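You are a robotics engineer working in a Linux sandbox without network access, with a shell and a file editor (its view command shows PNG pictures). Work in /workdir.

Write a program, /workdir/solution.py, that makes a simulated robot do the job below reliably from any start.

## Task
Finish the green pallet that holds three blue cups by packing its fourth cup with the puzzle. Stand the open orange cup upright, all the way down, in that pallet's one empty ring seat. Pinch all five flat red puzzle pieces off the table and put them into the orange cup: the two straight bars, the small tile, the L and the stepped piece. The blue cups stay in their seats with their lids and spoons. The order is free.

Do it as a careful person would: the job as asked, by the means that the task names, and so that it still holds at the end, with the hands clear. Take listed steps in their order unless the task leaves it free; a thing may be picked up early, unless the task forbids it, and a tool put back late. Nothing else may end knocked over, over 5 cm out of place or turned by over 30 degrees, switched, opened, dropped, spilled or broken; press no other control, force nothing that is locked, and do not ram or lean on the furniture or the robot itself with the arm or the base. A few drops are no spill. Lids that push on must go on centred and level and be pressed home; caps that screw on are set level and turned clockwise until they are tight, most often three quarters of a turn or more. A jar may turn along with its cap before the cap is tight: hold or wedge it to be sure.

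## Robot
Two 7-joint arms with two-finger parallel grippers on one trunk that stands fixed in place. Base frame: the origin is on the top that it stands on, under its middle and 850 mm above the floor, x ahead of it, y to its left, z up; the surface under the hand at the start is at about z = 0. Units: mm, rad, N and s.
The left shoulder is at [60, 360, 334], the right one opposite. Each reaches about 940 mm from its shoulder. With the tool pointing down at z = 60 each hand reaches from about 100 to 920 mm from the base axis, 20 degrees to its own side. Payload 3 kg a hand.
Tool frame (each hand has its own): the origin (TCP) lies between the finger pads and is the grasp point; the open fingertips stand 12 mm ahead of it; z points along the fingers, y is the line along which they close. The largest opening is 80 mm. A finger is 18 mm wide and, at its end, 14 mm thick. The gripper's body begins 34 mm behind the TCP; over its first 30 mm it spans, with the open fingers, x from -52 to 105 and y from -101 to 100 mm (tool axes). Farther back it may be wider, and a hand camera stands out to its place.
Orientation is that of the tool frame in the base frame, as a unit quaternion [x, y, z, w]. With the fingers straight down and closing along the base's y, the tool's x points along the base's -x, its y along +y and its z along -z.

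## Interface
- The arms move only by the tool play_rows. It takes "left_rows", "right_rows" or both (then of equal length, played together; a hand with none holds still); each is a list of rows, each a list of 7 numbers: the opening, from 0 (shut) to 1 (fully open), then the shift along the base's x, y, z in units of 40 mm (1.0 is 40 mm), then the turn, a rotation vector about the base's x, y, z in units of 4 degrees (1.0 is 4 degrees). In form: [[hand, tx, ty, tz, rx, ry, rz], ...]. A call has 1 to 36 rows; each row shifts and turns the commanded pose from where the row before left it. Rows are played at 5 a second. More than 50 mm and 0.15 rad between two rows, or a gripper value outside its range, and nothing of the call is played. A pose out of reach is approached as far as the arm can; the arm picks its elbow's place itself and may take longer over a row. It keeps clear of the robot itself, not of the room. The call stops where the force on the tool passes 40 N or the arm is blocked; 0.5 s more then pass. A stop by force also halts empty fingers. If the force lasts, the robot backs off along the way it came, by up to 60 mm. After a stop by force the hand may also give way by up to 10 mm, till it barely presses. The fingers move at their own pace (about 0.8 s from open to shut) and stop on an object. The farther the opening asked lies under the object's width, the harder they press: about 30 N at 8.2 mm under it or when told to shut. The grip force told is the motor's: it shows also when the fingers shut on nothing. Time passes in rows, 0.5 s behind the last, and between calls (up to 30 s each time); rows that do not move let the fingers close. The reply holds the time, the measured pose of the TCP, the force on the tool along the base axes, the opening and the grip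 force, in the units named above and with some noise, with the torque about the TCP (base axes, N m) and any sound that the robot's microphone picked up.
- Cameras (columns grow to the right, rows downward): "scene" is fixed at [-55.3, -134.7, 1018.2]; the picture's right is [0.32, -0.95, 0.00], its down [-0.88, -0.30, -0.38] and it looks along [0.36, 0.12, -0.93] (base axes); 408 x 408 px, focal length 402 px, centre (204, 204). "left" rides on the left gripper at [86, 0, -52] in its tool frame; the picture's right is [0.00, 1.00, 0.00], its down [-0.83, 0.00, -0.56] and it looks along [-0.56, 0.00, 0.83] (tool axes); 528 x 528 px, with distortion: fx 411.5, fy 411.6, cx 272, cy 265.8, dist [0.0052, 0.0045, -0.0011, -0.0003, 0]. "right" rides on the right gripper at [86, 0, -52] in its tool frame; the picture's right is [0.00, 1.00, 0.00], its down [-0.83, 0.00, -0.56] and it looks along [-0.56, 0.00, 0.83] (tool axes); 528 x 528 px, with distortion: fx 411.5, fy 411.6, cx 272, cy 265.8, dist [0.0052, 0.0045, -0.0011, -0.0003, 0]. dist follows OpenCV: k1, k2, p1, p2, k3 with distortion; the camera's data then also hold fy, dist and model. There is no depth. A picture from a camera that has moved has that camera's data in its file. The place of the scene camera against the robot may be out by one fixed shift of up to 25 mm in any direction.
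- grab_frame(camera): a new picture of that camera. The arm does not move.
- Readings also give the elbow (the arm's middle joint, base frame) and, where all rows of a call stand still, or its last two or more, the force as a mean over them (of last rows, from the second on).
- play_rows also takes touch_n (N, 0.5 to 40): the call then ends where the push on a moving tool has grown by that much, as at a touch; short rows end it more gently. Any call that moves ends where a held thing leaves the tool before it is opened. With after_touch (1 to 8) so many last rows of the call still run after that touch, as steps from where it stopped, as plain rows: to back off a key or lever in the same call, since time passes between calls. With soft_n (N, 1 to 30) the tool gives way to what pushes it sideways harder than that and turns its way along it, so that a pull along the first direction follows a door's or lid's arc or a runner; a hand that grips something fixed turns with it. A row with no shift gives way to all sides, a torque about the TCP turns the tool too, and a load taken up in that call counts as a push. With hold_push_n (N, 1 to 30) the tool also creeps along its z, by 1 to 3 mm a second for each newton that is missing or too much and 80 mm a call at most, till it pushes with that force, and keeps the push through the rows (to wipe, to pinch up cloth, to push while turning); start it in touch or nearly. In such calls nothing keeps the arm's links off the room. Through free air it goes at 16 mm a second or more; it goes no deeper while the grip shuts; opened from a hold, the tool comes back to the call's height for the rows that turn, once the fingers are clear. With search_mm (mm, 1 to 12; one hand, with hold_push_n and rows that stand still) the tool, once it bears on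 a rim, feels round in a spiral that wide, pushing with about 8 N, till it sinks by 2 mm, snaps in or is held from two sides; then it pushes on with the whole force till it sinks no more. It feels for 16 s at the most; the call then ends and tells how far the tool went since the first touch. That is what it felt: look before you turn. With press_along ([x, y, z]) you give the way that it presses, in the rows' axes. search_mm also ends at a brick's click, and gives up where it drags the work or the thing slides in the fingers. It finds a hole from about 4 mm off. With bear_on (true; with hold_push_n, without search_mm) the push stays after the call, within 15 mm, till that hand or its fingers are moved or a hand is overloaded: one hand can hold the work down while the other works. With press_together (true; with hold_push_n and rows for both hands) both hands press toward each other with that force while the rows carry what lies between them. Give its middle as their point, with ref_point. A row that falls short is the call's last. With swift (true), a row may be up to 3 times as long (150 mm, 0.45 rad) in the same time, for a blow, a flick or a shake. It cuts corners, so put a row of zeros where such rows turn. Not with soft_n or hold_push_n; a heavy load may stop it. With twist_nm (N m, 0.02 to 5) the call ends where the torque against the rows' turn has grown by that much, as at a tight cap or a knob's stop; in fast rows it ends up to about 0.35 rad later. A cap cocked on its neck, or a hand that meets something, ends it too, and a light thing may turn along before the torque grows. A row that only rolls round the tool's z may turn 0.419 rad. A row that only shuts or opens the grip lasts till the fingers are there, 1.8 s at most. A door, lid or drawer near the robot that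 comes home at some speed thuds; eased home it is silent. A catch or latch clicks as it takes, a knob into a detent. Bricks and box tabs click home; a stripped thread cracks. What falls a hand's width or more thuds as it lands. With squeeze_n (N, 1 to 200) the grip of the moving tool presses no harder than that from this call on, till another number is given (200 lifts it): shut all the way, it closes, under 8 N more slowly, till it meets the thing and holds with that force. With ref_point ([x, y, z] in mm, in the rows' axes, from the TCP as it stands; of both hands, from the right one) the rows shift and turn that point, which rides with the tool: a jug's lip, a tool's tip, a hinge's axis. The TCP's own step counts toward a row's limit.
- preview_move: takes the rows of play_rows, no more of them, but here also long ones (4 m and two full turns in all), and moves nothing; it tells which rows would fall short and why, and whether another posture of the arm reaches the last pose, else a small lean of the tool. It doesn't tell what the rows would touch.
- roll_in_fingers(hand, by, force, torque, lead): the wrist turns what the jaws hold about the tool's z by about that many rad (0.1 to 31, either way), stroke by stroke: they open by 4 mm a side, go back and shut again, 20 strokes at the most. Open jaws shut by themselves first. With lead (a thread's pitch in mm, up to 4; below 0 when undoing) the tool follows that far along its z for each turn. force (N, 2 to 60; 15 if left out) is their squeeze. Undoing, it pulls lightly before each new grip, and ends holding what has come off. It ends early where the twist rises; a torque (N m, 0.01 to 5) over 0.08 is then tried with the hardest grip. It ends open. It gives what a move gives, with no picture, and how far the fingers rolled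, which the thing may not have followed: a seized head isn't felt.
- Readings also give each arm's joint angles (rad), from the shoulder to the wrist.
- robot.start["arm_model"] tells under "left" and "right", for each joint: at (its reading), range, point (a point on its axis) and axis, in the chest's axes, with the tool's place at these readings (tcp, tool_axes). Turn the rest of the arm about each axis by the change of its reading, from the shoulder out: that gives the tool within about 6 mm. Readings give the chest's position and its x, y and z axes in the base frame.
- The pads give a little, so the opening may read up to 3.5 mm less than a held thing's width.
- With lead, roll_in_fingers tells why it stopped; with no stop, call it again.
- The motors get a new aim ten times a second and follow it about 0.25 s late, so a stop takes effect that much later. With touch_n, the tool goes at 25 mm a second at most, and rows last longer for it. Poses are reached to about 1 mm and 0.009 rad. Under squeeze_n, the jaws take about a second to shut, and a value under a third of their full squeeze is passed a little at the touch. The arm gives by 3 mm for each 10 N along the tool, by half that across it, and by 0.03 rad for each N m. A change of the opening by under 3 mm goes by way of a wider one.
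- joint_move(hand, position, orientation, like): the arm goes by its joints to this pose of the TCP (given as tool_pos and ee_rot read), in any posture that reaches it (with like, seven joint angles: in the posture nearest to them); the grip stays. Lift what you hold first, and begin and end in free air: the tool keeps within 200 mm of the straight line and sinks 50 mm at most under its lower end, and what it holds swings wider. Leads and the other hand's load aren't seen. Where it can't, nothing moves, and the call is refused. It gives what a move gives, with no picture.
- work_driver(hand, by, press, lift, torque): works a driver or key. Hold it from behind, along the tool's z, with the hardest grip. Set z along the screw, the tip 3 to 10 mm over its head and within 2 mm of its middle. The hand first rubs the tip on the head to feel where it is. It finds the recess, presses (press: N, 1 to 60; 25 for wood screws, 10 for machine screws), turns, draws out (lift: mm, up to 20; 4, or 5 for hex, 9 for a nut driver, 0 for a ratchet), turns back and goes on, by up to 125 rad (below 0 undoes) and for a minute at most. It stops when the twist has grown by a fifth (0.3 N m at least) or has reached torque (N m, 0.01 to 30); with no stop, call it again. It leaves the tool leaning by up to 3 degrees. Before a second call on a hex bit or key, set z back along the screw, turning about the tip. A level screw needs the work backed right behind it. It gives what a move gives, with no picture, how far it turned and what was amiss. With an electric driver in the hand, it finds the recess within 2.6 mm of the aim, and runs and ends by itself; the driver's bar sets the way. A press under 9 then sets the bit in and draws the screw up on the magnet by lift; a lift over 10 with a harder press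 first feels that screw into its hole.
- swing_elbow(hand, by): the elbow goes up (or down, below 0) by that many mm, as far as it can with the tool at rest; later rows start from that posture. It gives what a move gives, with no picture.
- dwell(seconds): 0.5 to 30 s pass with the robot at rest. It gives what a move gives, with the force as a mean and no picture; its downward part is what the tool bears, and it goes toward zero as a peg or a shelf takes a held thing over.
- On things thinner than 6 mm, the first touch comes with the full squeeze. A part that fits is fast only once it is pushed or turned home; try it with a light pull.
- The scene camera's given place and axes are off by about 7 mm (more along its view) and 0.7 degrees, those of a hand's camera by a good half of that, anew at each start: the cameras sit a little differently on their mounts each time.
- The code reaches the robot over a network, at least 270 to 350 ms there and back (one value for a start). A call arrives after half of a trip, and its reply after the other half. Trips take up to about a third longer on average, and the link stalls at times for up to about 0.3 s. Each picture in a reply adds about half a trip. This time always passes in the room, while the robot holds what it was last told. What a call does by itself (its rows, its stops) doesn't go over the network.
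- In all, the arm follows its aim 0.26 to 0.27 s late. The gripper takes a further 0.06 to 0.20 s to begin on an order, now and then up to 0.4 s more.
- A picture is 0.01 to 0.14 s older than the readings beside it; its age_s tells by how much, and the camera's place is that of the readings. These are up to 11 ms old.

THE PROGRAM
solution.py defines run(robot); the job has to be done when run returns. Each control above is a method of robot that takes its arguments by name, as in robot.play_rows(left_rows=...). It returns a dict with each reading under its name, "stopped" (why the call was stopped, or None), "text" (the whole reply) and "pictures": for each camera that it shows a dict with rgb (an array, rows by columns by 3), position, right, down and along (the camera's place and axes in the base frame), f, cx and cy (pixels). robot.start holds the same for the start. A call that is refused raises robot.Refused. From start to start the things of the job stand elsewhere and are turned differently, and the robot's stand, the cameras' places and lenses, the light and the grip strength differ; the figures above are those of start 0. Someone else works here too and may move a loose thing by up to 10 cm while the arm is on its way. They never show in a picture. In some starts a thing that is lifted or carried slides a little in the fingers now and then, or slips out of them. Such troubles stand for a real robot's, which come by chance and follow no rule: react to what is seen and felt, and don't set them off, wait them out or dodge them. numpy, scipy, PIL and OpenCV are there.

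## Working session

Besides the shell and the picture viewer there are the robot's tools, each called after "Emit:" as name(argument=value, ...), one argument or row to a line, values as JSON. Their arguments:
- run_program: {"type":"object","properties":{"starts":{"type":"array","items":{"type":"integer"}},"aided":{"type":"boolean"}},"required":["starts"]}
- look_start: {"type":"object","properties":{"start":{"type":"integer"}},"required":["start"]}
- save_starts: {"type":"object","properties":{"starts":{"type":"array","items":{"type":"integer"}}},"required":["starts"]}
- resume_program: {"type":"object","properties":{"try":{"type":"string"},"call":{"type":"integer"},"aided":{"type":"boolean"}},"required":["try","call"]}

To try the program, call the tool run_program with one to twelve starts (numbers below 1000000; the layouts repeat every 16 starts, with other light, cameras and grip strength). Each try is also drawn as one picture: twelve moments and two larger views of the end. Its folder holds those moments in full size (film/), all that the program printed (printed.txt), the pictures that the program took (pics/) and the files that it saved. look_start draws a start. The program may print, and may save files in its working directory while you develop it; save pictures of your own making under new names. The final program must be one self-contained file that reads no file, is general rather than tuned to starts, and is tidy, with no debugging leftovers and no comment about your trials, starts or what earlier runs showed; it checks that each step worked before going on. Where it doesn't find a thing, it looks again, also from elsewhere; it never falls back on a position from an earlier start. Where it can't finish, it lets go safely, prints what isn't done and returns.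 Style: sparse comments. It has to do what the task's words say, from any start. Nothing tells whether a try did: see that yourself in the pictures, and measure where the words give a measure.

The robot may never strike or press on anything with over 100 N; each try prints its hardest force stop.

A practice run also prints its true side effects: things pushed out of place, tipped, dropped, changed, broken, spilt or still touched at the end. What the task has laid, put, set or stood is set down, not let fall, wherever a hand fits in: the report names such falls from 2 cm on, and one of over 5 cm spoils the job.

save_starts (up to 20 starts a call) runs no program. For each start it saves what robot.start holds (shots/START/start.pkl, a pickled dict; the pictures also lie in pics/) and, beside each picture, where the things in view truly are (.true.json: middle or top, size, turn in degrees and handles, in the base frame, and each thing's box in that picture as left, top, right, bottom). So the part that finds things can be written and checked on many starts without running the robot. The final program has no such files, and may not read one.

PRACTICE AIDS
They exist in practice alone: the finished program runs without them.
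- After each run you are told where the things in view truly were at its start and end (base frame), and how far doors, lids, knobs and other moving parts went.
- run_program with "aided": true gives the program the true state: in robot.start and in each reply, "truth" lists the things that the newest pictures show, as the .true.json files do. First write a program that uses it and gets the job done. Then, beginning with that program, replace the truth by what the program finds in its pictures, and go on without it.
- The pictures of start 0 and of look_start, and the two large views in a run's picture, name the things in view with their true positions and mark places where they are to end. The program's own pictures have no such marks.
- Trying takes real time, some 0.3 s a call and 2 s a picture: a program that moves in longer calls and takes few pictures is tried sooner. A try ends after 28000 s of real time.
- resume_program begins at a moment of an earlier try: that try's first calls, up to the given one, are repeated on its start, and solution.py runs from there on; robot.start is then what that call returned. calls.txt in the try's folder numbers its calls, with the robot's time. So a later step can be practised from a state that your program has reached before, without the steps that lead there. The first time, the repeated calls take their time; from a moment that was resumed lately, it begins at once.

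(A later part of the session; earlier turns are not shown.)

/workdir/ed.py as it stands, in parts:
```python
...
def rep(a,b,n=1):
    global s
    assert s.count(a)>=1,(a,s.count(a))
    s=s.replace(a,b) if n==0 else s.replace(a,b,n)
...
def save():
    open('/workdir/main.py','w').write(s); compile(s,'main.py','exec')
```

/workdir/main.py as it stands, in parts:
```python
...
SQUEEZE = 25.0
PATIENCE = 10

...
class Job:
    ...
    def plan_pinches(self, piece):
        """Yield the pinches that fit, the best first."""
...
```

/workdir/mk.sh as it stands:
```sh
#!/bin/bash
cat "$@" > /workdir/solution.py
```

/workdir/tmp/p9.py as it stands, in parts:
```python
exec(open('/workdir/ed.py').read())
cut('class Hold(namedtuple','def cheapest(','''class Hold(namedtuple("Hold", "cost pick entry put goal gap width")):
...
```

```bash
cd /workdir; sed -n 1010,1504p main.py
```

```text
        arm, target = self.arm, self.cup.at(60 * UP)
        azimuth = arm.azimuth(target)
        places = [(azimuth + 30, 60), (azimuth, 88)]
        if self.cup.tilt > 30:
            places += [(azimuth + 110, 62), (bearing(-self.cup.axes[:, 2]), 48)]
        elif self.cup.tilt > 0:
            places += [(azimuth - 50, 52), (azimuth + 100, 56)]
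        cup = self.find_cup([self.look_from(target, 360, *place) for place in places], target, 150)
        if cup is None:
            raise Setback("the cup is not where it was")
        self.cup = cup

    def rim_pinch(self, cup, direction, side, slant):
        """The pose that pinches the wall this far round from the loop, leaning with it and slanted along it."""
        depth = PINCH_DEPTH - abs(slant) / 6
        radius = (RIM_INNER + RIM_OUTER) / 2 - 0.5 - CUP_TAPER * depth
        lean = np.degrees(np.arctan(CUP_TAPER))
        turn = Rotation.from_euler("ZXY", [direction + 90 * side, lean * side, slant], degrees=True).as_matrix()
        return self.arm.pose_at(cup.at(radius * heading(direction) + (CUP_HEIGHT - depth) * UP), cup.axes @ turn @ DOWN)

    def waist_grip(self, cup, side, slant):
        """The pose that takes a fallen cup round its sleeve, from above."""
        across = unit(np.cross(UP, cup.axes[:, 2]))
        along = Rotation.from_rotvec((90 + slant) * across, degrees=True).apply(cup.axes[:, 2])
        axes = np.column_stack([side * np.cross(across, along), side * across, along])
        return self.arm.pose_at(cup.at(WAIST_LEVEL * UP) - 8 * along, axes)

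    def awkwardness(self, pose, gap, prisms, entry=None):
        """The cost of a pose, and of the way to it if the hand comes by an entry pose."""
        points, stops = hand_points(gap), [pose]
        if entry is not None:
            stops += [(pose + entry) / 2, *(backed(entry, by) for by in (0, 15, 30, 45))]
        room = min(clearance(to_base(stop, points), prisms) for stop in stops)
        strain = max(self.arm.strain(pose), self.arm.strain(shifted(pose, 70 * UP)))
        forearm = np.linspace(self.arm.shoulder, wrist_of(pose), 7)[3:]
        elbow_room = side_distances(forearm, ROBOT_STAND[1:]).min()
        return max(0, 18 - room) + 100 * (room < 2) + 10 * strain + max(0, 120 - elbow_room) / 2

    def rim_holds(self, foot):
        """The ways to stand the cup on this point."""
        cup, prisms = self.cup, self.obstacles(without=self.cup)
        picks, out = [], 30 * cup.axes[:, 2]
        slants = (0, 15, 25, 35, -15, -25, -35) if cup.tilt > 15 else (0,)
        for grip in itertools.product(range(60, 301, 15), (1, -1), slants):
            direction, side, slant = grip
            pick = self.rim_pinch(cup, *grip)
            hides_sleeve = abs(wrap(direction - 80 * side)) < 50 or slant > 0
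            cost = (slant / 14) ** 2 + (pick[4] / 35) ** 2 + (pick[5] / 20) ** 2
            cost += 5 * hides_sleeve + self.bad_luck(pick)
            if frame(pick)[2, 2] < -0.4:
                picks += [(cost + gap_cost + self.awkwardness(pick, gap, prisms, shifted(pick, out)), grip, gap)
                          for gap, gap_cost in ((32, 0), (18, 8))]
        goals = [Cup.standing(foot, loop) for loop in range(0, 360, 15)]
        tall = self.obstacles(without=cup, above=POST_TOP + 1)
        crowding = [max(0, 14 - clearance(goal.at(CUP_POINTS + 25 * UP), tall))
                    + 1.5 * (1 + goal.axes[:, 0] @ self.free_corner(foot)) for goal in goals]
        holds = []
        for cost, grip, gap in sorted(picks)[:30]:
            pick = self.rim_pinch(cup, *grip)
            puts = [self.rim_pinch(goal, *grip) for goal in goals]
            costs = [cost + extra + self.awkwardness(put, 18, prisms) + abs(pick[3] - put[3]) / 60
                     for put, extra in zip(puts, crowding)]
            holds += [Hold(costs[i], pick, shifted(pick, out), puts[i], goals[i], gap, WALL)
                      for i in np.argsort(costs)[:2]]
        return cheapest(holds, 30)

    def waist_holds(self, spot):
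        """The ways to lay a fallen cup on this point so that its rim can be pinched."""
        cup, prisms = self.cup, self.obstacles(without=self.cup)
        waist = cup.at(WAIST_LEVEL * UP)
        lying = cup.moved(spot - waist, (LYING_TILT - cup.tilt) * unit(np.cross(UP, cup.axes[:, 2])), waist)
        lying = lying.moved(-lying.at(CUP_POINTS)[:, 2].min() * UP)
        holds = []
        for side, slant in itertools.product((1, -1), (0, -10, -20, -30, 10)):
            pick = self.waist_grip(cup, side, slant)
            if clearance(to_tool(pick, cup.at(CUP_POINTS)), HAND_PRISMS) <= 2:
                continue
            entry = backed(pick, 35)
            cost = 30 + (slant / 14) ** 2 + (pick[4] / 25) ** 2 + self.bad_luck(pick)
            cost += self.awkwardness(pick, FULL_GAP, prisms, entry)
            for angle in range(0, 360, 20):
                goal = lying.moved(0, angle * UP, spot)
                put = self.waist_grip(goal, side, slant)
                then = self.arm.pose_at(goal.rim, frame(np.array([0, 0, 0, bearing(goal.axes[:, 2]), 48, 0])))
                extra = self.awkwardness(put, FULL_GAP, prisms) + abs(pick[3] - put[3]) / 60
                extra += self.awkwardness(then, FULL_GAP, prisms, shifted(then, 30 * goal.axes[:, 2]))
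                holds.append(Hold(cost + extra, pick, entry, put, goal, FULL_GAP, WAIST))
        return cheapest(holds, 30)

    def bad_luck(self, pose):
        return 6 * sum(apart(pose, old) < 12 and np.abs(pose[3:] - old[3:]).max() < 12 for old in self.failed_pinches)

    def carry_path(self, hold, load):
        """A low way for the cup that crosses the pallet only at its free corner."""
        arm, prisms = self.arm, self.obstacles(without=self.cup)
        points = np.vstack([hand_points(hold.width), load])
        for level, out in ((POST_TOP + 13, 90), (POST_TOP + 13, 140), (110, 90), (170, 0)):
            start, end = (shifted(pose, max(30, level - to_base(pose, load)[:, 2].min()) * UP)
                          for pose in (hold.pick, hold.put))
            corner = shifted(end, out * self.free_corner(hold.goal.foot))
            approach = [arm.raised(pose, 0) for pose in between(start, corner, 25, 12)]
            path = [start, *approach, *between(corner, end, 25, 12)]
            if all(clearance(to_base(pose, points), prisms) > 8 for pose in path):
                break
        return path

    def hover_over_cup(self, holds):
        """Go to the best hold that the arm can carry through. Returns it as corrected by a last look."""
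        arm = self.arm
        for hold in cheapest(holds, 60):
            arm.aim_gap = hold.gap
            way, carry = self.route(hold.hover), self.carry_path(hold, to_tool(hold.pick, self.cup.at(CUP_POINTS)))
            if arm.reaches(way + [hold.entry, hold.pick] + carry + [hold.put]):
                break
        else:
            raise Setback("no way to carry the cup was found")
        self.approach(way)
        view = arm.look()
        if self.cup.tilt > 0:
            seen = fit_held_cup(view, hold.pick, self.cup)
            if seen and np.linalg.norm(seen.rim - self.cup.rim) > 10:
                raise Setback("the cup has rolled away")
            return hold
        score, rim = fit_rim([view], self.cup.rim, 12)
        if score < 0.3:
            raise Setback("the cup is not where it was")
        offset = rim - self.cup.rim
        self.cup = self.cup.moved(offset)
        return hold._replace(pick=shifted(hold.pick, offset), entry=shifted(hold.entry, offset))

    def grip_cup(self, hold):
        arm = self.arm
        if not arm.feel(hold.entry, hold.pick, force=2.0):
            arm.set_gap(0)
            if arm.holds() and abs(arm.gap - hold.width) < 7:
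                return
            arm.set_gap(hold.gap)
        self.failed_pinches.append(hold.pick)
        arm.play(arm.steps([hold.entry, hold.hover], 15, 8))
        raise Setback("the cup did not come between the fingers")

    def lower_cup(self, hold):
        """Lower the cup onto its goal, allowing for how it hangs, and let go once it is borne."""
        arm, put, goal = self.arm, hold.put, hold.goal
        for _ in range(3):
            now, view = arm.measured(), arm.look()
            if not arm.holds():
                raise Setback("the cup has slipped out")
            seen = fit_held_cup(view, now, goal.carried(put, now))
            held = seen.carried(now, put) if seen else goal
            level = Rotation.align_vectors([goal.axes[:, 2]], [held.axes[:, 2]])[0].as_matrix()
            aim = arm.pose_at(goal.foot + level @ (put[:3] - held.foot), level @ frame(put))
            aim[3] = wrap(aim[3], put[3])
            above = np.r_[aim[:2], max(arm.pose[2], aim[2] + 32), aim[3:]]
            arm.move(above, step=10)
            slack = 8 + goal.tilt / 5
            touched = arm.feel(shifted(aim, -(slack + 1) * UP), force=2.5, creep=slack + 30, creep_step=1.5)
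            if touched and arm.holds() and arm.pose[2] - aim[2] < slack:
                arm.set_gap(hold.width + 14)
                arm.move(shifted(arm.pose, 70 * UP), step=15)
                return
            arm.move(np.r_[arm.pose[:2], above[2], arm.pose[3:]], step=15)
        raise Setback("the cup did not go all the way down")

    def move_cup(self, holds):
        arm = self.arm
        hold = self.hover_over_cup(holds)
        load = to_tool(hold.pick, self.cup.at(CUP_POINTS))
        path = self.carry_path(hold, load)
        self.grip_cup(hold)
        self.cup = None
        try:
            arm.move(path[0], step=15)
            arm.move(*path[1:], step=25)
            self.lower_cup(hold)
        except Setback:
            if arm.holds():
                self.put_back(hold.pick, hold.width + 14, load)
                way_out = [shifted(arm.pose, (stop - hold.pick)[:3]) for stop in (hold.entry, hold.hover)]
                arm.play(arm.steps(way_out, 15, 8))
            raise
        self.cup = hold.goal

    def room_on_table(self, points, without):
        """How far these points are from everything but the bare table."""
        prisms = self.obstacles(without)
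        return side_distances(points, prisms[prisms[:, 6] != 0]).min(axis=1)

    def free_spot(self):
        """A clear place on the table, near the cup and in easy reach."""
        spots = np.array([self.arm.shoulder * [1, 1, 0] + radius * heading(azimuth)
                          for radius in range(320, 521, 20) for azimuth in range(-10, 66, 4)])
        detour = np.abs(np.linalg.norm(spots - self.cup.foot, axis=1) - 60)
        return spots[np.argmax(np.minimum(self.room_on_table(spots, self.cup), 85) - 0.1 * detour)]

    def seat_cup(self):
        if self.cup.foot[2] > SEAT_FLOOR - 6 and apart(self.cup.foot, self.seat) < 12 and self.check_seated():
            return
        for _ in range(2):
            if not self.cup.on_its_foot:
                self.look_for_cup()
            if not self.cup.on_its_foot:
                spot = self.free_spot()
                self.move_cup(self.rim_holds(spot) + (self.waist_holds(spot) if self.cup.tilt > 20 else []))
        self.measure_seat()
        self.look_for_cup()
        if not self.cup.on_its_foot:
            raise Setback("the cup does not stand on the table")
        self.move_cup(self.rim_holds(self.seat))
        if not self.check_seated():
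            raise Setback("the cup does not stand right in its seat")

    def check_seated(self):
        target = self.seat + (CUP_HEIGHT + 2) * UP
        views = [self.look_from(target, 230, self.arm.azimuth(target) + yaw, 62) for yaw in (-35, 55)]
        score, rim = fit_rim(views, target, 12, free_height=True)
        self.seated = score > 0.3 and apart(rim, target) < 12 and abs(rim[2] - target[2]) < 3
        if self.seated:
            self.cup = Cup.standing(rim - CUP_HEIGHT * UP, bearing(self.cup.axes[:, 0]))
        return self.seated

    # -- the pieces

    def pinch_options(self, piece):
        """(cost, grip, yaw, pitch, roll, gap) of the ways to pinch a piece, whatever is round it."""
        for grip, flip, skew, pitch, roll, (room, room_cost) in itertools.product(
                piece.shape.grips, (90, -90), (0, 10, -10, 20, -20, 30, -30), (0, 9, -9, 18, -16, 27, -25, 35, 42, 48),
                (0, 4, -4), ((7, 0), (3.5, 3))):
            _, _, direction, width, cost = grip
            if abs(skew) > (30 if width < 20 else 20 if width < 40 else 10) or (roll and width > 35):
                continue
            yaw = piece.yaw + direction + flip + skew
            easy = self.arm.easy_yaw(np.array(piece[1:4]) + 207 * np.sin(np.radians(pitch)) * heading(yaw))
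            yaw = wrap(yaw, easy)
            gap = width / np.cos(np.radians(skew)) + 18 * np.tan(np.radians(abs(skew))) + 2 * room
            cost += room_cost + abs(skew) / 8 + (skew / 14) ** 2 + abs(pitch) / 14 + (pitch / 22) ** 2 + abs(roll) * 1.2
            yield cost + abs(yaw - easy) / 90, grip, yaw, pitch, roll, gap

    def plan_pinches(self, piece):
        """Yield the pinches that fit, the best first."""
        arm, own = self.arm, piece_prisms(piece)
        prisms = self.obstacles(without=piece, above=piece.z + 3.5)
        ready = []
        for number, (cost, grip, yaw, pitch, roll, gap) in enumerate(sorted(self.pinch_options(piece))):
            while ready and ready[0][0] <= cost:
                yield heapq.heappop(ready)[2]
            spot = np.r_[turned(grip[:2], piece.yaw) + (piece.x, piece.y), piece.z]
            pose = pose_with([-9 * np.sin(np.radians(pitch)), 0, 9.5], spot, yaw, pitch, roll)
            fingers = finger_points(gap)
            pose[2] += piece.z - to_base(pose, fingers)[:, 2].min()
            hover = shifted(backed(pose, 52), 12 * np.sin(np.radians(pitch)) * UP)
            strain = max(arm.strain(pose), arm.strain(hover))
            if strain > 1.4:
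                continue
            fit = clearance(to_base(pose, fingers), own)
            points = hand_points(gap)
            room = min(clearance(to_base(pose, points), prisms), to_base(pose, HAND_BODY)[:, 2].min() - piece.z)
            if fit < 2 or room < 2:
                continue
            way_out = [(pose + hover) / 2, hover] + [arm.raised(hover, height) for height in (100, 160, 220)]
            room = min(room, *(clearance(to_base(stop, points), prisms) for stop in way_out))
            if room >= 2:
                cost += max(0, 12 - room) ** 2 / 5 + max(0, 4 - fit) + 6 * strain + self.bad_luck(pose)
                heapq.heappush(ready, (cost, number, Pinch(pose, hover, gap, grip[3], piece)))
        yield from (entry[2] for entry in sorted(ready))

    def choose_pinch(self, piece, near):
        refused = []
        for pinch in self.plan_pinches(piece):
            if any(np.abs(pinch.pose[3:] - old[3:]).max() < 6 and apart(pinch.pose, old) < 6 for old in refused):
                continue
            self.arm.aim_gap = pinch.gap
            way = [pinch.hover] if near and np.abs(pinch.hover - self.arm.pose).max() < 12 else self.route(pinch.hover)
            if self.arm.reaches(way + [pinch.pose]):
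                return pinch, way
            refused.append(pinch.pose)
            if len(refused) == 40:
                break
        raise Setback(f"the hand cannot get at the {piece.shape.name}")

    def hover_over_piece(self, index):
        for attempt in range(4):
            piece = self.pieces[index]
            pinch, way = self.choose_pinch(piece, attempt > 0)
            self.approach(way)
            view = self.arm.look()
            blot_out([view], "red", self.cup.at(circle(RIM_OUTER, CUP_HEIGHT)))
            score, seen = fit_piece([view], np.array([piece.x, piece.y, piece.z + THICKNESS / 2]), reach=25)
            if score < 0.6:
                raise Setback(f"the {piece.shape.name} is not where it was")
            self.pieces[index] = seen
            if np.linalg.norm(piece_corners(seen)[:, None] - piece_corners(piece), axis=2).min(axis=1).max() < 4:
                offset = np.array([seen.x - piece.x, seen.y - piece.y, 0])
                return pinch._replace(pose=shifted(pinch.pose, offset), hover=shifted(pinch.hover, offset),
                                      piece=piece._replace(x=seen.x, y=seen.y))
        raise Setback(f"the {piece.shape.name} does not stay in its place")

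    def pick_piece(self, pinch):
        """Returns the pose at which the piece was taken."""
        arm = self.arm
        touched = arm.feel(shifted(pinch.pose, 8 * UP), shifted(pinch.pose, 3.5 * UP), creep=3)
        if not touched:
            depth = 1.5 if pinch.piece.z == 0 else -3.5
            touched = arm.feel(shifted(arm.pose, (pinch.pose[2] + depth - arm.measured()[2]) * UP), creep=9)
        if arm.pose[2] > pinch.pose[2] + 3.5:
            raise Setback("the fingers touched something above the piece's foot")
        arm.set_gap(0, rise=1.0 if touched else 0.0)
        if abs(arm.gap + 1 - pinch.width) > 4:
            arm.set_gap(pinch.gap)
            raise Setback("the piece is not squarely between the fingers")
        taken = arm.pose
        arm.play([shifted(taken, 8 * UP)])
        arm.move(pinch.hover, step=15)
        if not arm.holds():
            raise Setback("the piece slipped out as it was lifted")
        return taken

    def held_piece(self, view, piece, taken):
        """The corners, in the tool's frame, of the piece that this view shows between the fingers."""
        middle = np.array([piece.x, piece.y, piece.z + THICKNESS / 2])
        score, _, (x, y, yaw) = locate([view.carried(self.arm.measured(), taken)], "red", [piece.shape.pattern],
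                                       middle, 16, int(piece.yaw) + np.arange(-36, 37, 6))
        return to_tool(taken, piece_corners(piece._replace(x=x, y=y, yaw=yaw))) if score > 0.25 else None

    def release_point(self, load, gap, pitch, margin):
        """The point of the tool to bring to the middle of the rim, so that the open fingers are deepest in the cup."""
        lean = frame(np.array([0, 0, 0, 0, pitch, 0])).T @ DOWN
        points = np.vstack([load, finger_points(gap)]) @ lean
        is_load = np.arange(len(points)) < len(load)
        line = np.arange(-30, 30.1, 0.75)
        middles = np.array(list(itertools.product(line, line)))
        radii = np.linalg.norm(points[:, None, :2] - middles, axis=2) + 1.5 * is_load[:, None]
        for depth in range(20, -18, -1):
            below = points[:, 2] + depth
            room = (RIM_INNER - CUP_TAPER * np.maximum(below, 0)[:, None] - radii)[is_load | (below > -4)].min(axis=0)
            if room.max() > margin:
                break
        return lean @ np.r_[middles[np.argmax(room)], -depth]

    def over_cup(self, load, gap):
        """The pose from which to go into the cup: upright, unless only a lean reaches that far."""
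        arm, rim, prisms = self.arm, self.cup.rim, self.obstacles(without=self.cup)
        easy = arm.easy_yaw(rim)
        now = easy + arm.pose[3] - arm.easy_yaw(arm.pose)
        options = []
        for pitch in (0, -10, -20):
            point = self.release_point(load, gap, pitch, 4.5)
            for yaw in easy + np.arange(-110, 111, 10):
                pose = pose_with(point, rim, yaw, pitch)
                room = clearance(to_base(pose, hand_points(gap)), prisms)
                options.append((abs(yaw - now) / 40 + max(0, 14 - room) + max(0, arm.stretch(pose) - 690) - pitch,
                                pose_with([*point[:2], 62], rim, yaw, pitch)))
        return min(options, key=lambda option: option[0])[1]

    def put_in_cup(self, pinch, taken):
        arm, rim = self.arm, self.cup.rim
        load = to_tool(taken, piece_corners(pinch.piece))
        gap = max(arm.gap, pinch.width) + 4
        above = self.over_cup(load, gap)
        arm.move(*self.route(above, load), step=35)
        for margin in (4.5, 7.0, 12.0):
            view = arm.look()
            score, rim = fit_rim([view], rim, 6)
            if score < 0.25:
                self.seated = False
                raise Setback("the cup is not where it was")
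            seen = self.held_piece(view, pinch.piece, taken)
            pose = pose_with(self.release_point(load if seen is None else seen, gap, above[4], margin), rim, *above[3:])
            touched = arm.feel(np.r_[pose[:2], rim[2] + 40, pose[3:]], pose, force=2.5)
            if not arm.holds():
                raise Setback("the piece slipped out over the cup")
            if not touched:
                break
            arm.move(np.r_[arm.pose[:2], above[2:]], step=15)
        else:
            raise Setback("the piece does not pass the cup's rim")
        arm.set_gap(gap)
        arm.move(np.r_[arm.pose[:2], above[2:]], step=15)
        if self.held_piece(arm.look(), pinch.piece, taken) is not None:
            arm.set_gap(gap + 15)
        self.packed += 1

    def pack_piece(self):
        self.arm.untwist()
        pinch = self.hover_over_piece(-1)
        try:
            self.put_in_cup(pinch, self.pick_piece(pinch))
        except Setback:
            self.failed_pinches.append(pinch.pose)
            if self.arm.holds():
                self.put_back(pinch.pose, pinch.gap, to_tool(pinch.pose, piece_corners(pinch.piece)))
            self.arm.withdraw()
            raise

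    def red_patch(self, piece):
        """Points on the top of all that is red about a piece."""
        top = np.array([piece.x, piece.y, piece.z + THICKNESS])
        views = [self.look_from(top, 350, self.arm.azimuth(top) + yaw, elevation)
                 for yaw, elevation in ((-30, 64), (15, 88), (60, 64))]
        blot_out(views, "red", self.cup.at(circle(RIM_OUTER, CUP_HEIGHT)))
        rows, columns = np.nonzero(cv2.erode(chart(views, "red", top, 40, 1.0), np.ones((3, 3))) > 0.3)
        return top + np.c_[columns - 40, rows - 40, np.zeros(len(rows))]

    def drag_options(self, piece, patch):
        """(cost, pose, shift) of the ways to press on an end of a patch and draw it toward the bare table."""
        tips = [(pitch, x) for pitch in (0, 8, -8, 15, -15) for x in (0, 6, -6)] + [(28, -8), (-25, 8), (42, -8)]
        for direction in range(0, 360, 20):
            along, shift = patch @ heading(direction), 60 * heading(direction)
            spot = patch[along > along.max() - 9].mean(axis=0)
            room = self.room_on_table(spot + np.outer([0.3, 0.6, 1], shift), piece)
            crowding = np.maximum([20, 35, 70] - room, 0).sum() / 4
            for turn, (pitch, x) in itertools.product(range(-120, 121, 15), tips):
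                pose = pose_with([x, 0, 12], spot, self.arm.easy_yaw(spot) + turn, pitch)
                yield crowding + abs(pitch) / 8 + abs(x) / 3 + abs(turn) / 90 + self.bad_luck(pose), pose, shift

    def drag_piece(self, piece):
        """Draw a piece that cannot be pinched out into the open, with the shut fingertips."""
        arm, patch = self.arm, self.red_patch(piece)
        if len(patch) < 30 or piece.z > 60:
            raise Setback("no piece to draw out is in sight")
        prisms, points = self.obstacles(without=piece, above=piece.z + THICKNESS + 1), hand_points(0)
        arm.aim_gap = 0
        for _, pose, shift in sorted(self.drag_options(piece, patch), key=lambda option: option[0]):
            hover, end = shifted(backed(pose, 52), 8 * UP), shifted(pose, shift)
            stops = [pose, hover, arm.raised(hover, 160), (pose + end) / 2, end]
            if all(arm.strain(stop) < 1.2 and clearance(to_base(stop, points), prisms) > 2 for stop in stops):
                if arm.reaches(self.route(hover) + [pose, end]):
                    break
        else:
            raise Setback("the fingertips cannot get at the piece")
        self.failed_pinches.append(pose)
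        self.approach(self.route(hover))
        if arm.feel(shifted(pose, 8 * UP), shifted(pose, -4 * UP), creep=12):
            arm.play(arm.steps([shifted(arm.pose, shift)], 2, 8), hold_push_n=5, press_along=[0, 0, -1], touch_n=12)
        arm.withdraw()

    def pack_pieces(self):
        """Pack the pieces that are known, those that lie most freely first."""
        self.pieces.sort(key=lambda piece: clearance(piece_corners(piece), self.obstacles(without=piece, above=1), 150))
        while self.pieces and self.seated:
            piece = self.pieces[-1]
            tries = sum(apart(piece[1:], spot) < 20 for spot in self.trouble_spots)
            self.trouble_spots.append(piece[1:3])
            try:
                if tries and tries % 2 == 0:
                    self.drag_piece(piece)
                else:
                    self.pack_piece()
                    self.trouble_spots.pop()
            except Setback as setback:
                print("Setback:", setback)
            self.pieces.pop()

    # -- the whole

    def put_back(self, pose, gap, load):
        """Set what the hand holds down where it was taken."""
        arm = self.arm
        arm.play(arm.steps(self.route(shifted(pose, 45 * UP), load), 25, 8))
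        if arm.holds():
            arm.feel(shifted(arm.pose, (pose[2] - 3 - arm.pose[2]) * UP), force=2.5, creep=24, creep_step=1.2)
        arm.set_gap(gap)

    def work(self):
        """True if a last look finds the cup in its seat and no red piece outside it."""
        wide, idle = False, 0
        while idle < PATIENCE:
            packed = self.packed
            try:
                self.survey(wide)
                if self.seated and not self.pieces and (packed >= PIECE_COUNT or wide) and self.check_seated():
                    return True
                wide = self.cup is None or self.seat is None or packed + len(self.pieces) < PIECE_COUNT
                if not self.seated and self.cup and self.seat is not None:
                    self.seat_cup()
                self.pack_pieces()
            except Setback as setback:
                print("Setback:", setback)
            idle = 0 if packed < self.packed <= PIECE_COUNT else idle + 1
        return False


def run(robot):
    Arm(robot, "left").park()
    job = Job(robot)
    cleared = job.work()
    job.arm.rise()
    if not job.seated:
        print("Not done: the orange cup does not stand in its seat.")
    if job.packed < PIECE_COUNT:
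        print(f"Not done: only {job.packed} of {PIECE_COUNT} red pieces were seen going into the cup.")
    elif not cleared:
        print("Not done: a red piece may still lie outside the cup.")
    else:
        print("Done: the cup is seated and holds the five red pieces.")
```

```bash
cd /workdir; cat dev.py; echo ------; cat dev_drop.py; echo -----; cat tmp/cfg.py; echo ----; cat lg.sh lq.sh; ls runs | tail -30
```

```text
# ======================= development wrapper (never in the final file)
import time as _time, traceback as _tb
np.set_printoptions(precision=2, suppress=True, linewidth=200)
_T0 = _time.time()
_N = [0, 0.0]
def LOG(*a):
    with open('log.txt', 'a') as f:
        print('[%3d %5.0fs %4.0fr]' % (_N[0], _N[1], _time.time() - _T0), *a, file=f)
def _short(v):
    if isinstance(v, Piece): return 'Piece(%s %.1f %.1f %.1f yaw %.1f)' % (v.shape.name, v.x, v.y, v.z, v.yaw)
    if isinstance(v, Cup): return 'Cup(%s axis %s loop %s tilt %.1f)' % (v.foot.round(1), v.axes[:, 2], v.axes[:, 0], v.tilt)
    if isinstance(v, Pinch): return 'Pinch(%s gap %.1f w %.1f)' % (v.pose, v.gap, v.width)
    if isinstance(v, Hold): return 'Hold(%.0f %s -> %s gap %.0f w %.0f)' % (v.cost, v.pick.round(), v.put.round(), v.gap, v.width)
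    if isinstance(v, (View, Job, Arm)): return ''
    if isinstance(v, (float, np.floating)): return '%.2f' % v
    if isinstance(v, np.ndarray): return str(v) if v.size < 13 else 'arr%s' % (v.shape,)
    if isinstance(v, (list, tuple)): return '(' + ', '.join(_short(x) for x in list(v)[:8]) + ')'
    return str(v)[:80]
def _trace(owner, name, args=False):
    f = owner[name] if isinstance(owner, dict) else getattr(owner, name)
    def g(*a, **k):
        t = _time.process_time()
        if not isinstance(owner, dict): LOG('>>', name)
        try:
            r = f(*a, **k)
        except Setback as e:
            LOG('!!', name, e); raise
        LOG('  ', name, _short([x for x in a if isinstance(x, str)]), '->', _short(r), 'cpu %.1f' % (_time.process_time() - t))
        return r
    if isinstance(owner, dict): owner[name] = g
    else: setattr(owner, name, g)
for _n in 'locate fit_mount flat_things fit_piece fit_rim find_standing_cup fit_held_cup find_fallen_cup orange_spots'.split():
    if _n in globals(): _trace(globals(), _n)
for _n in 'survey measure_seat hover_over_cup seat_cup check_seated choose_pinch pick_piece release_point held_piece put_in_cup put_back lower_cup move_cup grip_cup free_spot red_patch drag_piece'.split():
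    if hasattr(Job, _n): _trace(Job, _n)
class _Robot:
    def __init__(s, r):
        s._r = r; s.start = r.start; s.Refused = r.Refused
    def __getattr__(s, name):
        f = getattr(s._r, name)
        def g(**k):
            r = f(**k); _N[0] += 1; _N[1] = r.get('time_s', _N[1])
            if name == 'play_rows':
                h = 'right' if 'right_rows' in k else 'left'
                a = Rotation.from_matrix(Rotation.from_quat(r[h + '_ee_rot']).as_matrix() @ DOWN).as_euler('ZYX', degrees=True)
                heard = [l for l in r['text'].split('\n') if 'heard' in l]
                LOG('play', h[0], len(k[h + '_rows']), {x: y for x, y in k.items() if 'rows' not in x} or '', np.array(r[h + '_tool_pos']), a.round(1), 'F', r[h + '_contact_force'], 'gap', r[h + '_finger_gap'], 'q', np.array(r[h + '_joint angles']), ('STOP ' + str(r['stopped'])[:150]) if r['stopped'] else '', *heard)
            elif name == 'preview_move':
                LOG('preview', r['text'][:200])
            elif name == 'grab_frame':
                LOG('grab', k['camera'])
            else:
                LOG(name, r.get('right_joint angles'), r.get('right_tool_pos'), r['stopped'])
            return r
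        return g
class _Over(Exception): pass
_run = run
def run(robot):
    try:
        _run(_Robot(robot))
    except _Over:
        pass
    except Exception:
        LOG(_tb.format_exc()); print(_tb.format_exc()[-600:])
    LOG('END cpu', _time.process_time())
------


# ---- harness: lets things fall on purpose (development only)
import os as _os, re as _re
_S = int(_re.search(r'start(\d+)', _os.getcwd()).group(1))
_rng = np.random.default_rng(_S + 7)
_state = {'cup': CUP_DROPS, 'piece': PIECE_DROPS}
_move = Arm.move
def _drop_move(self, *way, step=45.0):
    kind = {25: 'cup', 35: 'piece'}.get(step)
    if kind and self.holds() and _state[kind] > 0:
        _state[kind] -= 1
        poses = self.steps(way, step, 8)
        back = _rng.uniform(*(CUP_BACK if kind == 'cup' else PIECE_BACK))
        k = int(np.argmin([abs(apart(p, poses[-1]) - back) for p in poses]))
        tail = (poses[k + 1:] + [poses[-1]] * 5)[:5]
        poses = poses[max(0, k - 30):k + 1] + tail
        if k > 30: self.play(self.steps(way, step, 8)[:k - 30])
        rows = self.rows(poses)
        for r in rows[max(0, len(rows) - 7):-1]: r[0] = min(1.0, (self.gap + 14) / 80)
        LOG('DROP', kind, 'back', back, poses[-6])
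        self.reply = self.robot.play_rows(right_rows=rows); self.pose = self.measured()
        self.play([self.pose] * 4)
        raise Setback('dropped on purpose')
    return _move(self, *way, step=step)
Arm.move = _drop_move
-----

import os as _os, re as _re
_S = int(_re.search(r'start(\d+)', _os.getcwd()).group(1))
if _S < 300:
    CUP_DROPS=0; PIECE_DROPS=5; CUP_BACK=(0,110); PIECE_BACK=(45,90)
else:
    CUP_DROPS=2; PIECE_DROPS=0; CUP_BACK=(15,110); PIECE_BACK=(45,90)
    def _end(self): raise _Over()
    _pp = Job.pack_pieces
    Job.pack_pieces = lambda self: _end(self) if self.seated else None
----
#!/bin/bash
# compact log view: lg.sh run from to
sed -E 's/ q \[[^]]*\]//; s/\{.touch_n.: ([0-9.]+)\}/T\1/; s/\{.squeeze_n.: [0-9.]+\}/SQ/; s/ +/ /g; s/ cpu 0\.[0-9]//; s/\(right hand\): //; s/the force on the tool changed by as much.*/touch/' runs/$1/log.txt | grep -v -e '>> ' -e 'locate (red' | awk -v a=$2 -v b=$3 '{n=$0; sub(/^\[ */,"",n); n=n+0; if(n>=a&&n<=b)print}' | cut -c1-${4:-190}
#!/bin/bash
./lg.sh $1 $2 $3 ${4:-170} | grep -v -e "grab" -e "locate" -e flat_things -e "fit_rim () -> (0.[01]" -e "fit_rim () -> (-0" -e "cup () -> None" -e orange_spots -e "release_point" | awk '!(/play r/ && /gap (79|80)/ && !/STOP/)' | sed -E 's/^\[ *([0-9]+) [0-9]+s [0-9]+r\]/\1/; s/ cpu [0-9.]+//; s/ F \[[^]]*\]//'
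022_start401
022_start402
022_start403
022_start404
022_start405
022_start407
022_start411
022_start412
022_start413
022_start414
022_start415
023_start407
024_start610
024_start613
024_start615
024_start622
024_start711
024_start714
025_start496
025_start499
025_start500
025_start501
025_start502
025_start504
025_start505
025_start506
025_start507
025_start508
025_start510
025_start511
```

```bash
cd /workdir; cat ed.py; cat > tmp/p10.py <<'EOF'
exec(open('/workdir/ed.py').read())
rep("                if tries and tries % 2 == 0:\n", "                if tries and (tries % 2 == 0 or not any(self.plan_pinches(piece))):\n")
rep("PATIENCE = 10", "PATIENCE = 12")
save()
EOF
python3 tmp/p10.py; grep -n "not any(self.plan" main.py; python3 -c "
import ast;ast.parse(open('main.py').read())"; ./mk.sh main.py dev.py tmp/cfg.py dev_drop.py
```

```text
s=open('/workdir/main.py').read()
def rep(a,b,n=1):
    global s
    assert s.count(a)>=1,(a,s.count(a))
    s=s.replace(a,b) if n==0 else s.replace(a,b,n)
def cut(a,b,new):
    global s
    i=s.index(a); j=s.index(b,i); s=s[:i]+new+s[j:]
def save():
    open('/workdir/main.py','w').write(s); compile(s,'main.py','exec')
1454:                if tries and (tries % 2 == 0 or not any(self.plan_pinches(piece))):
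```

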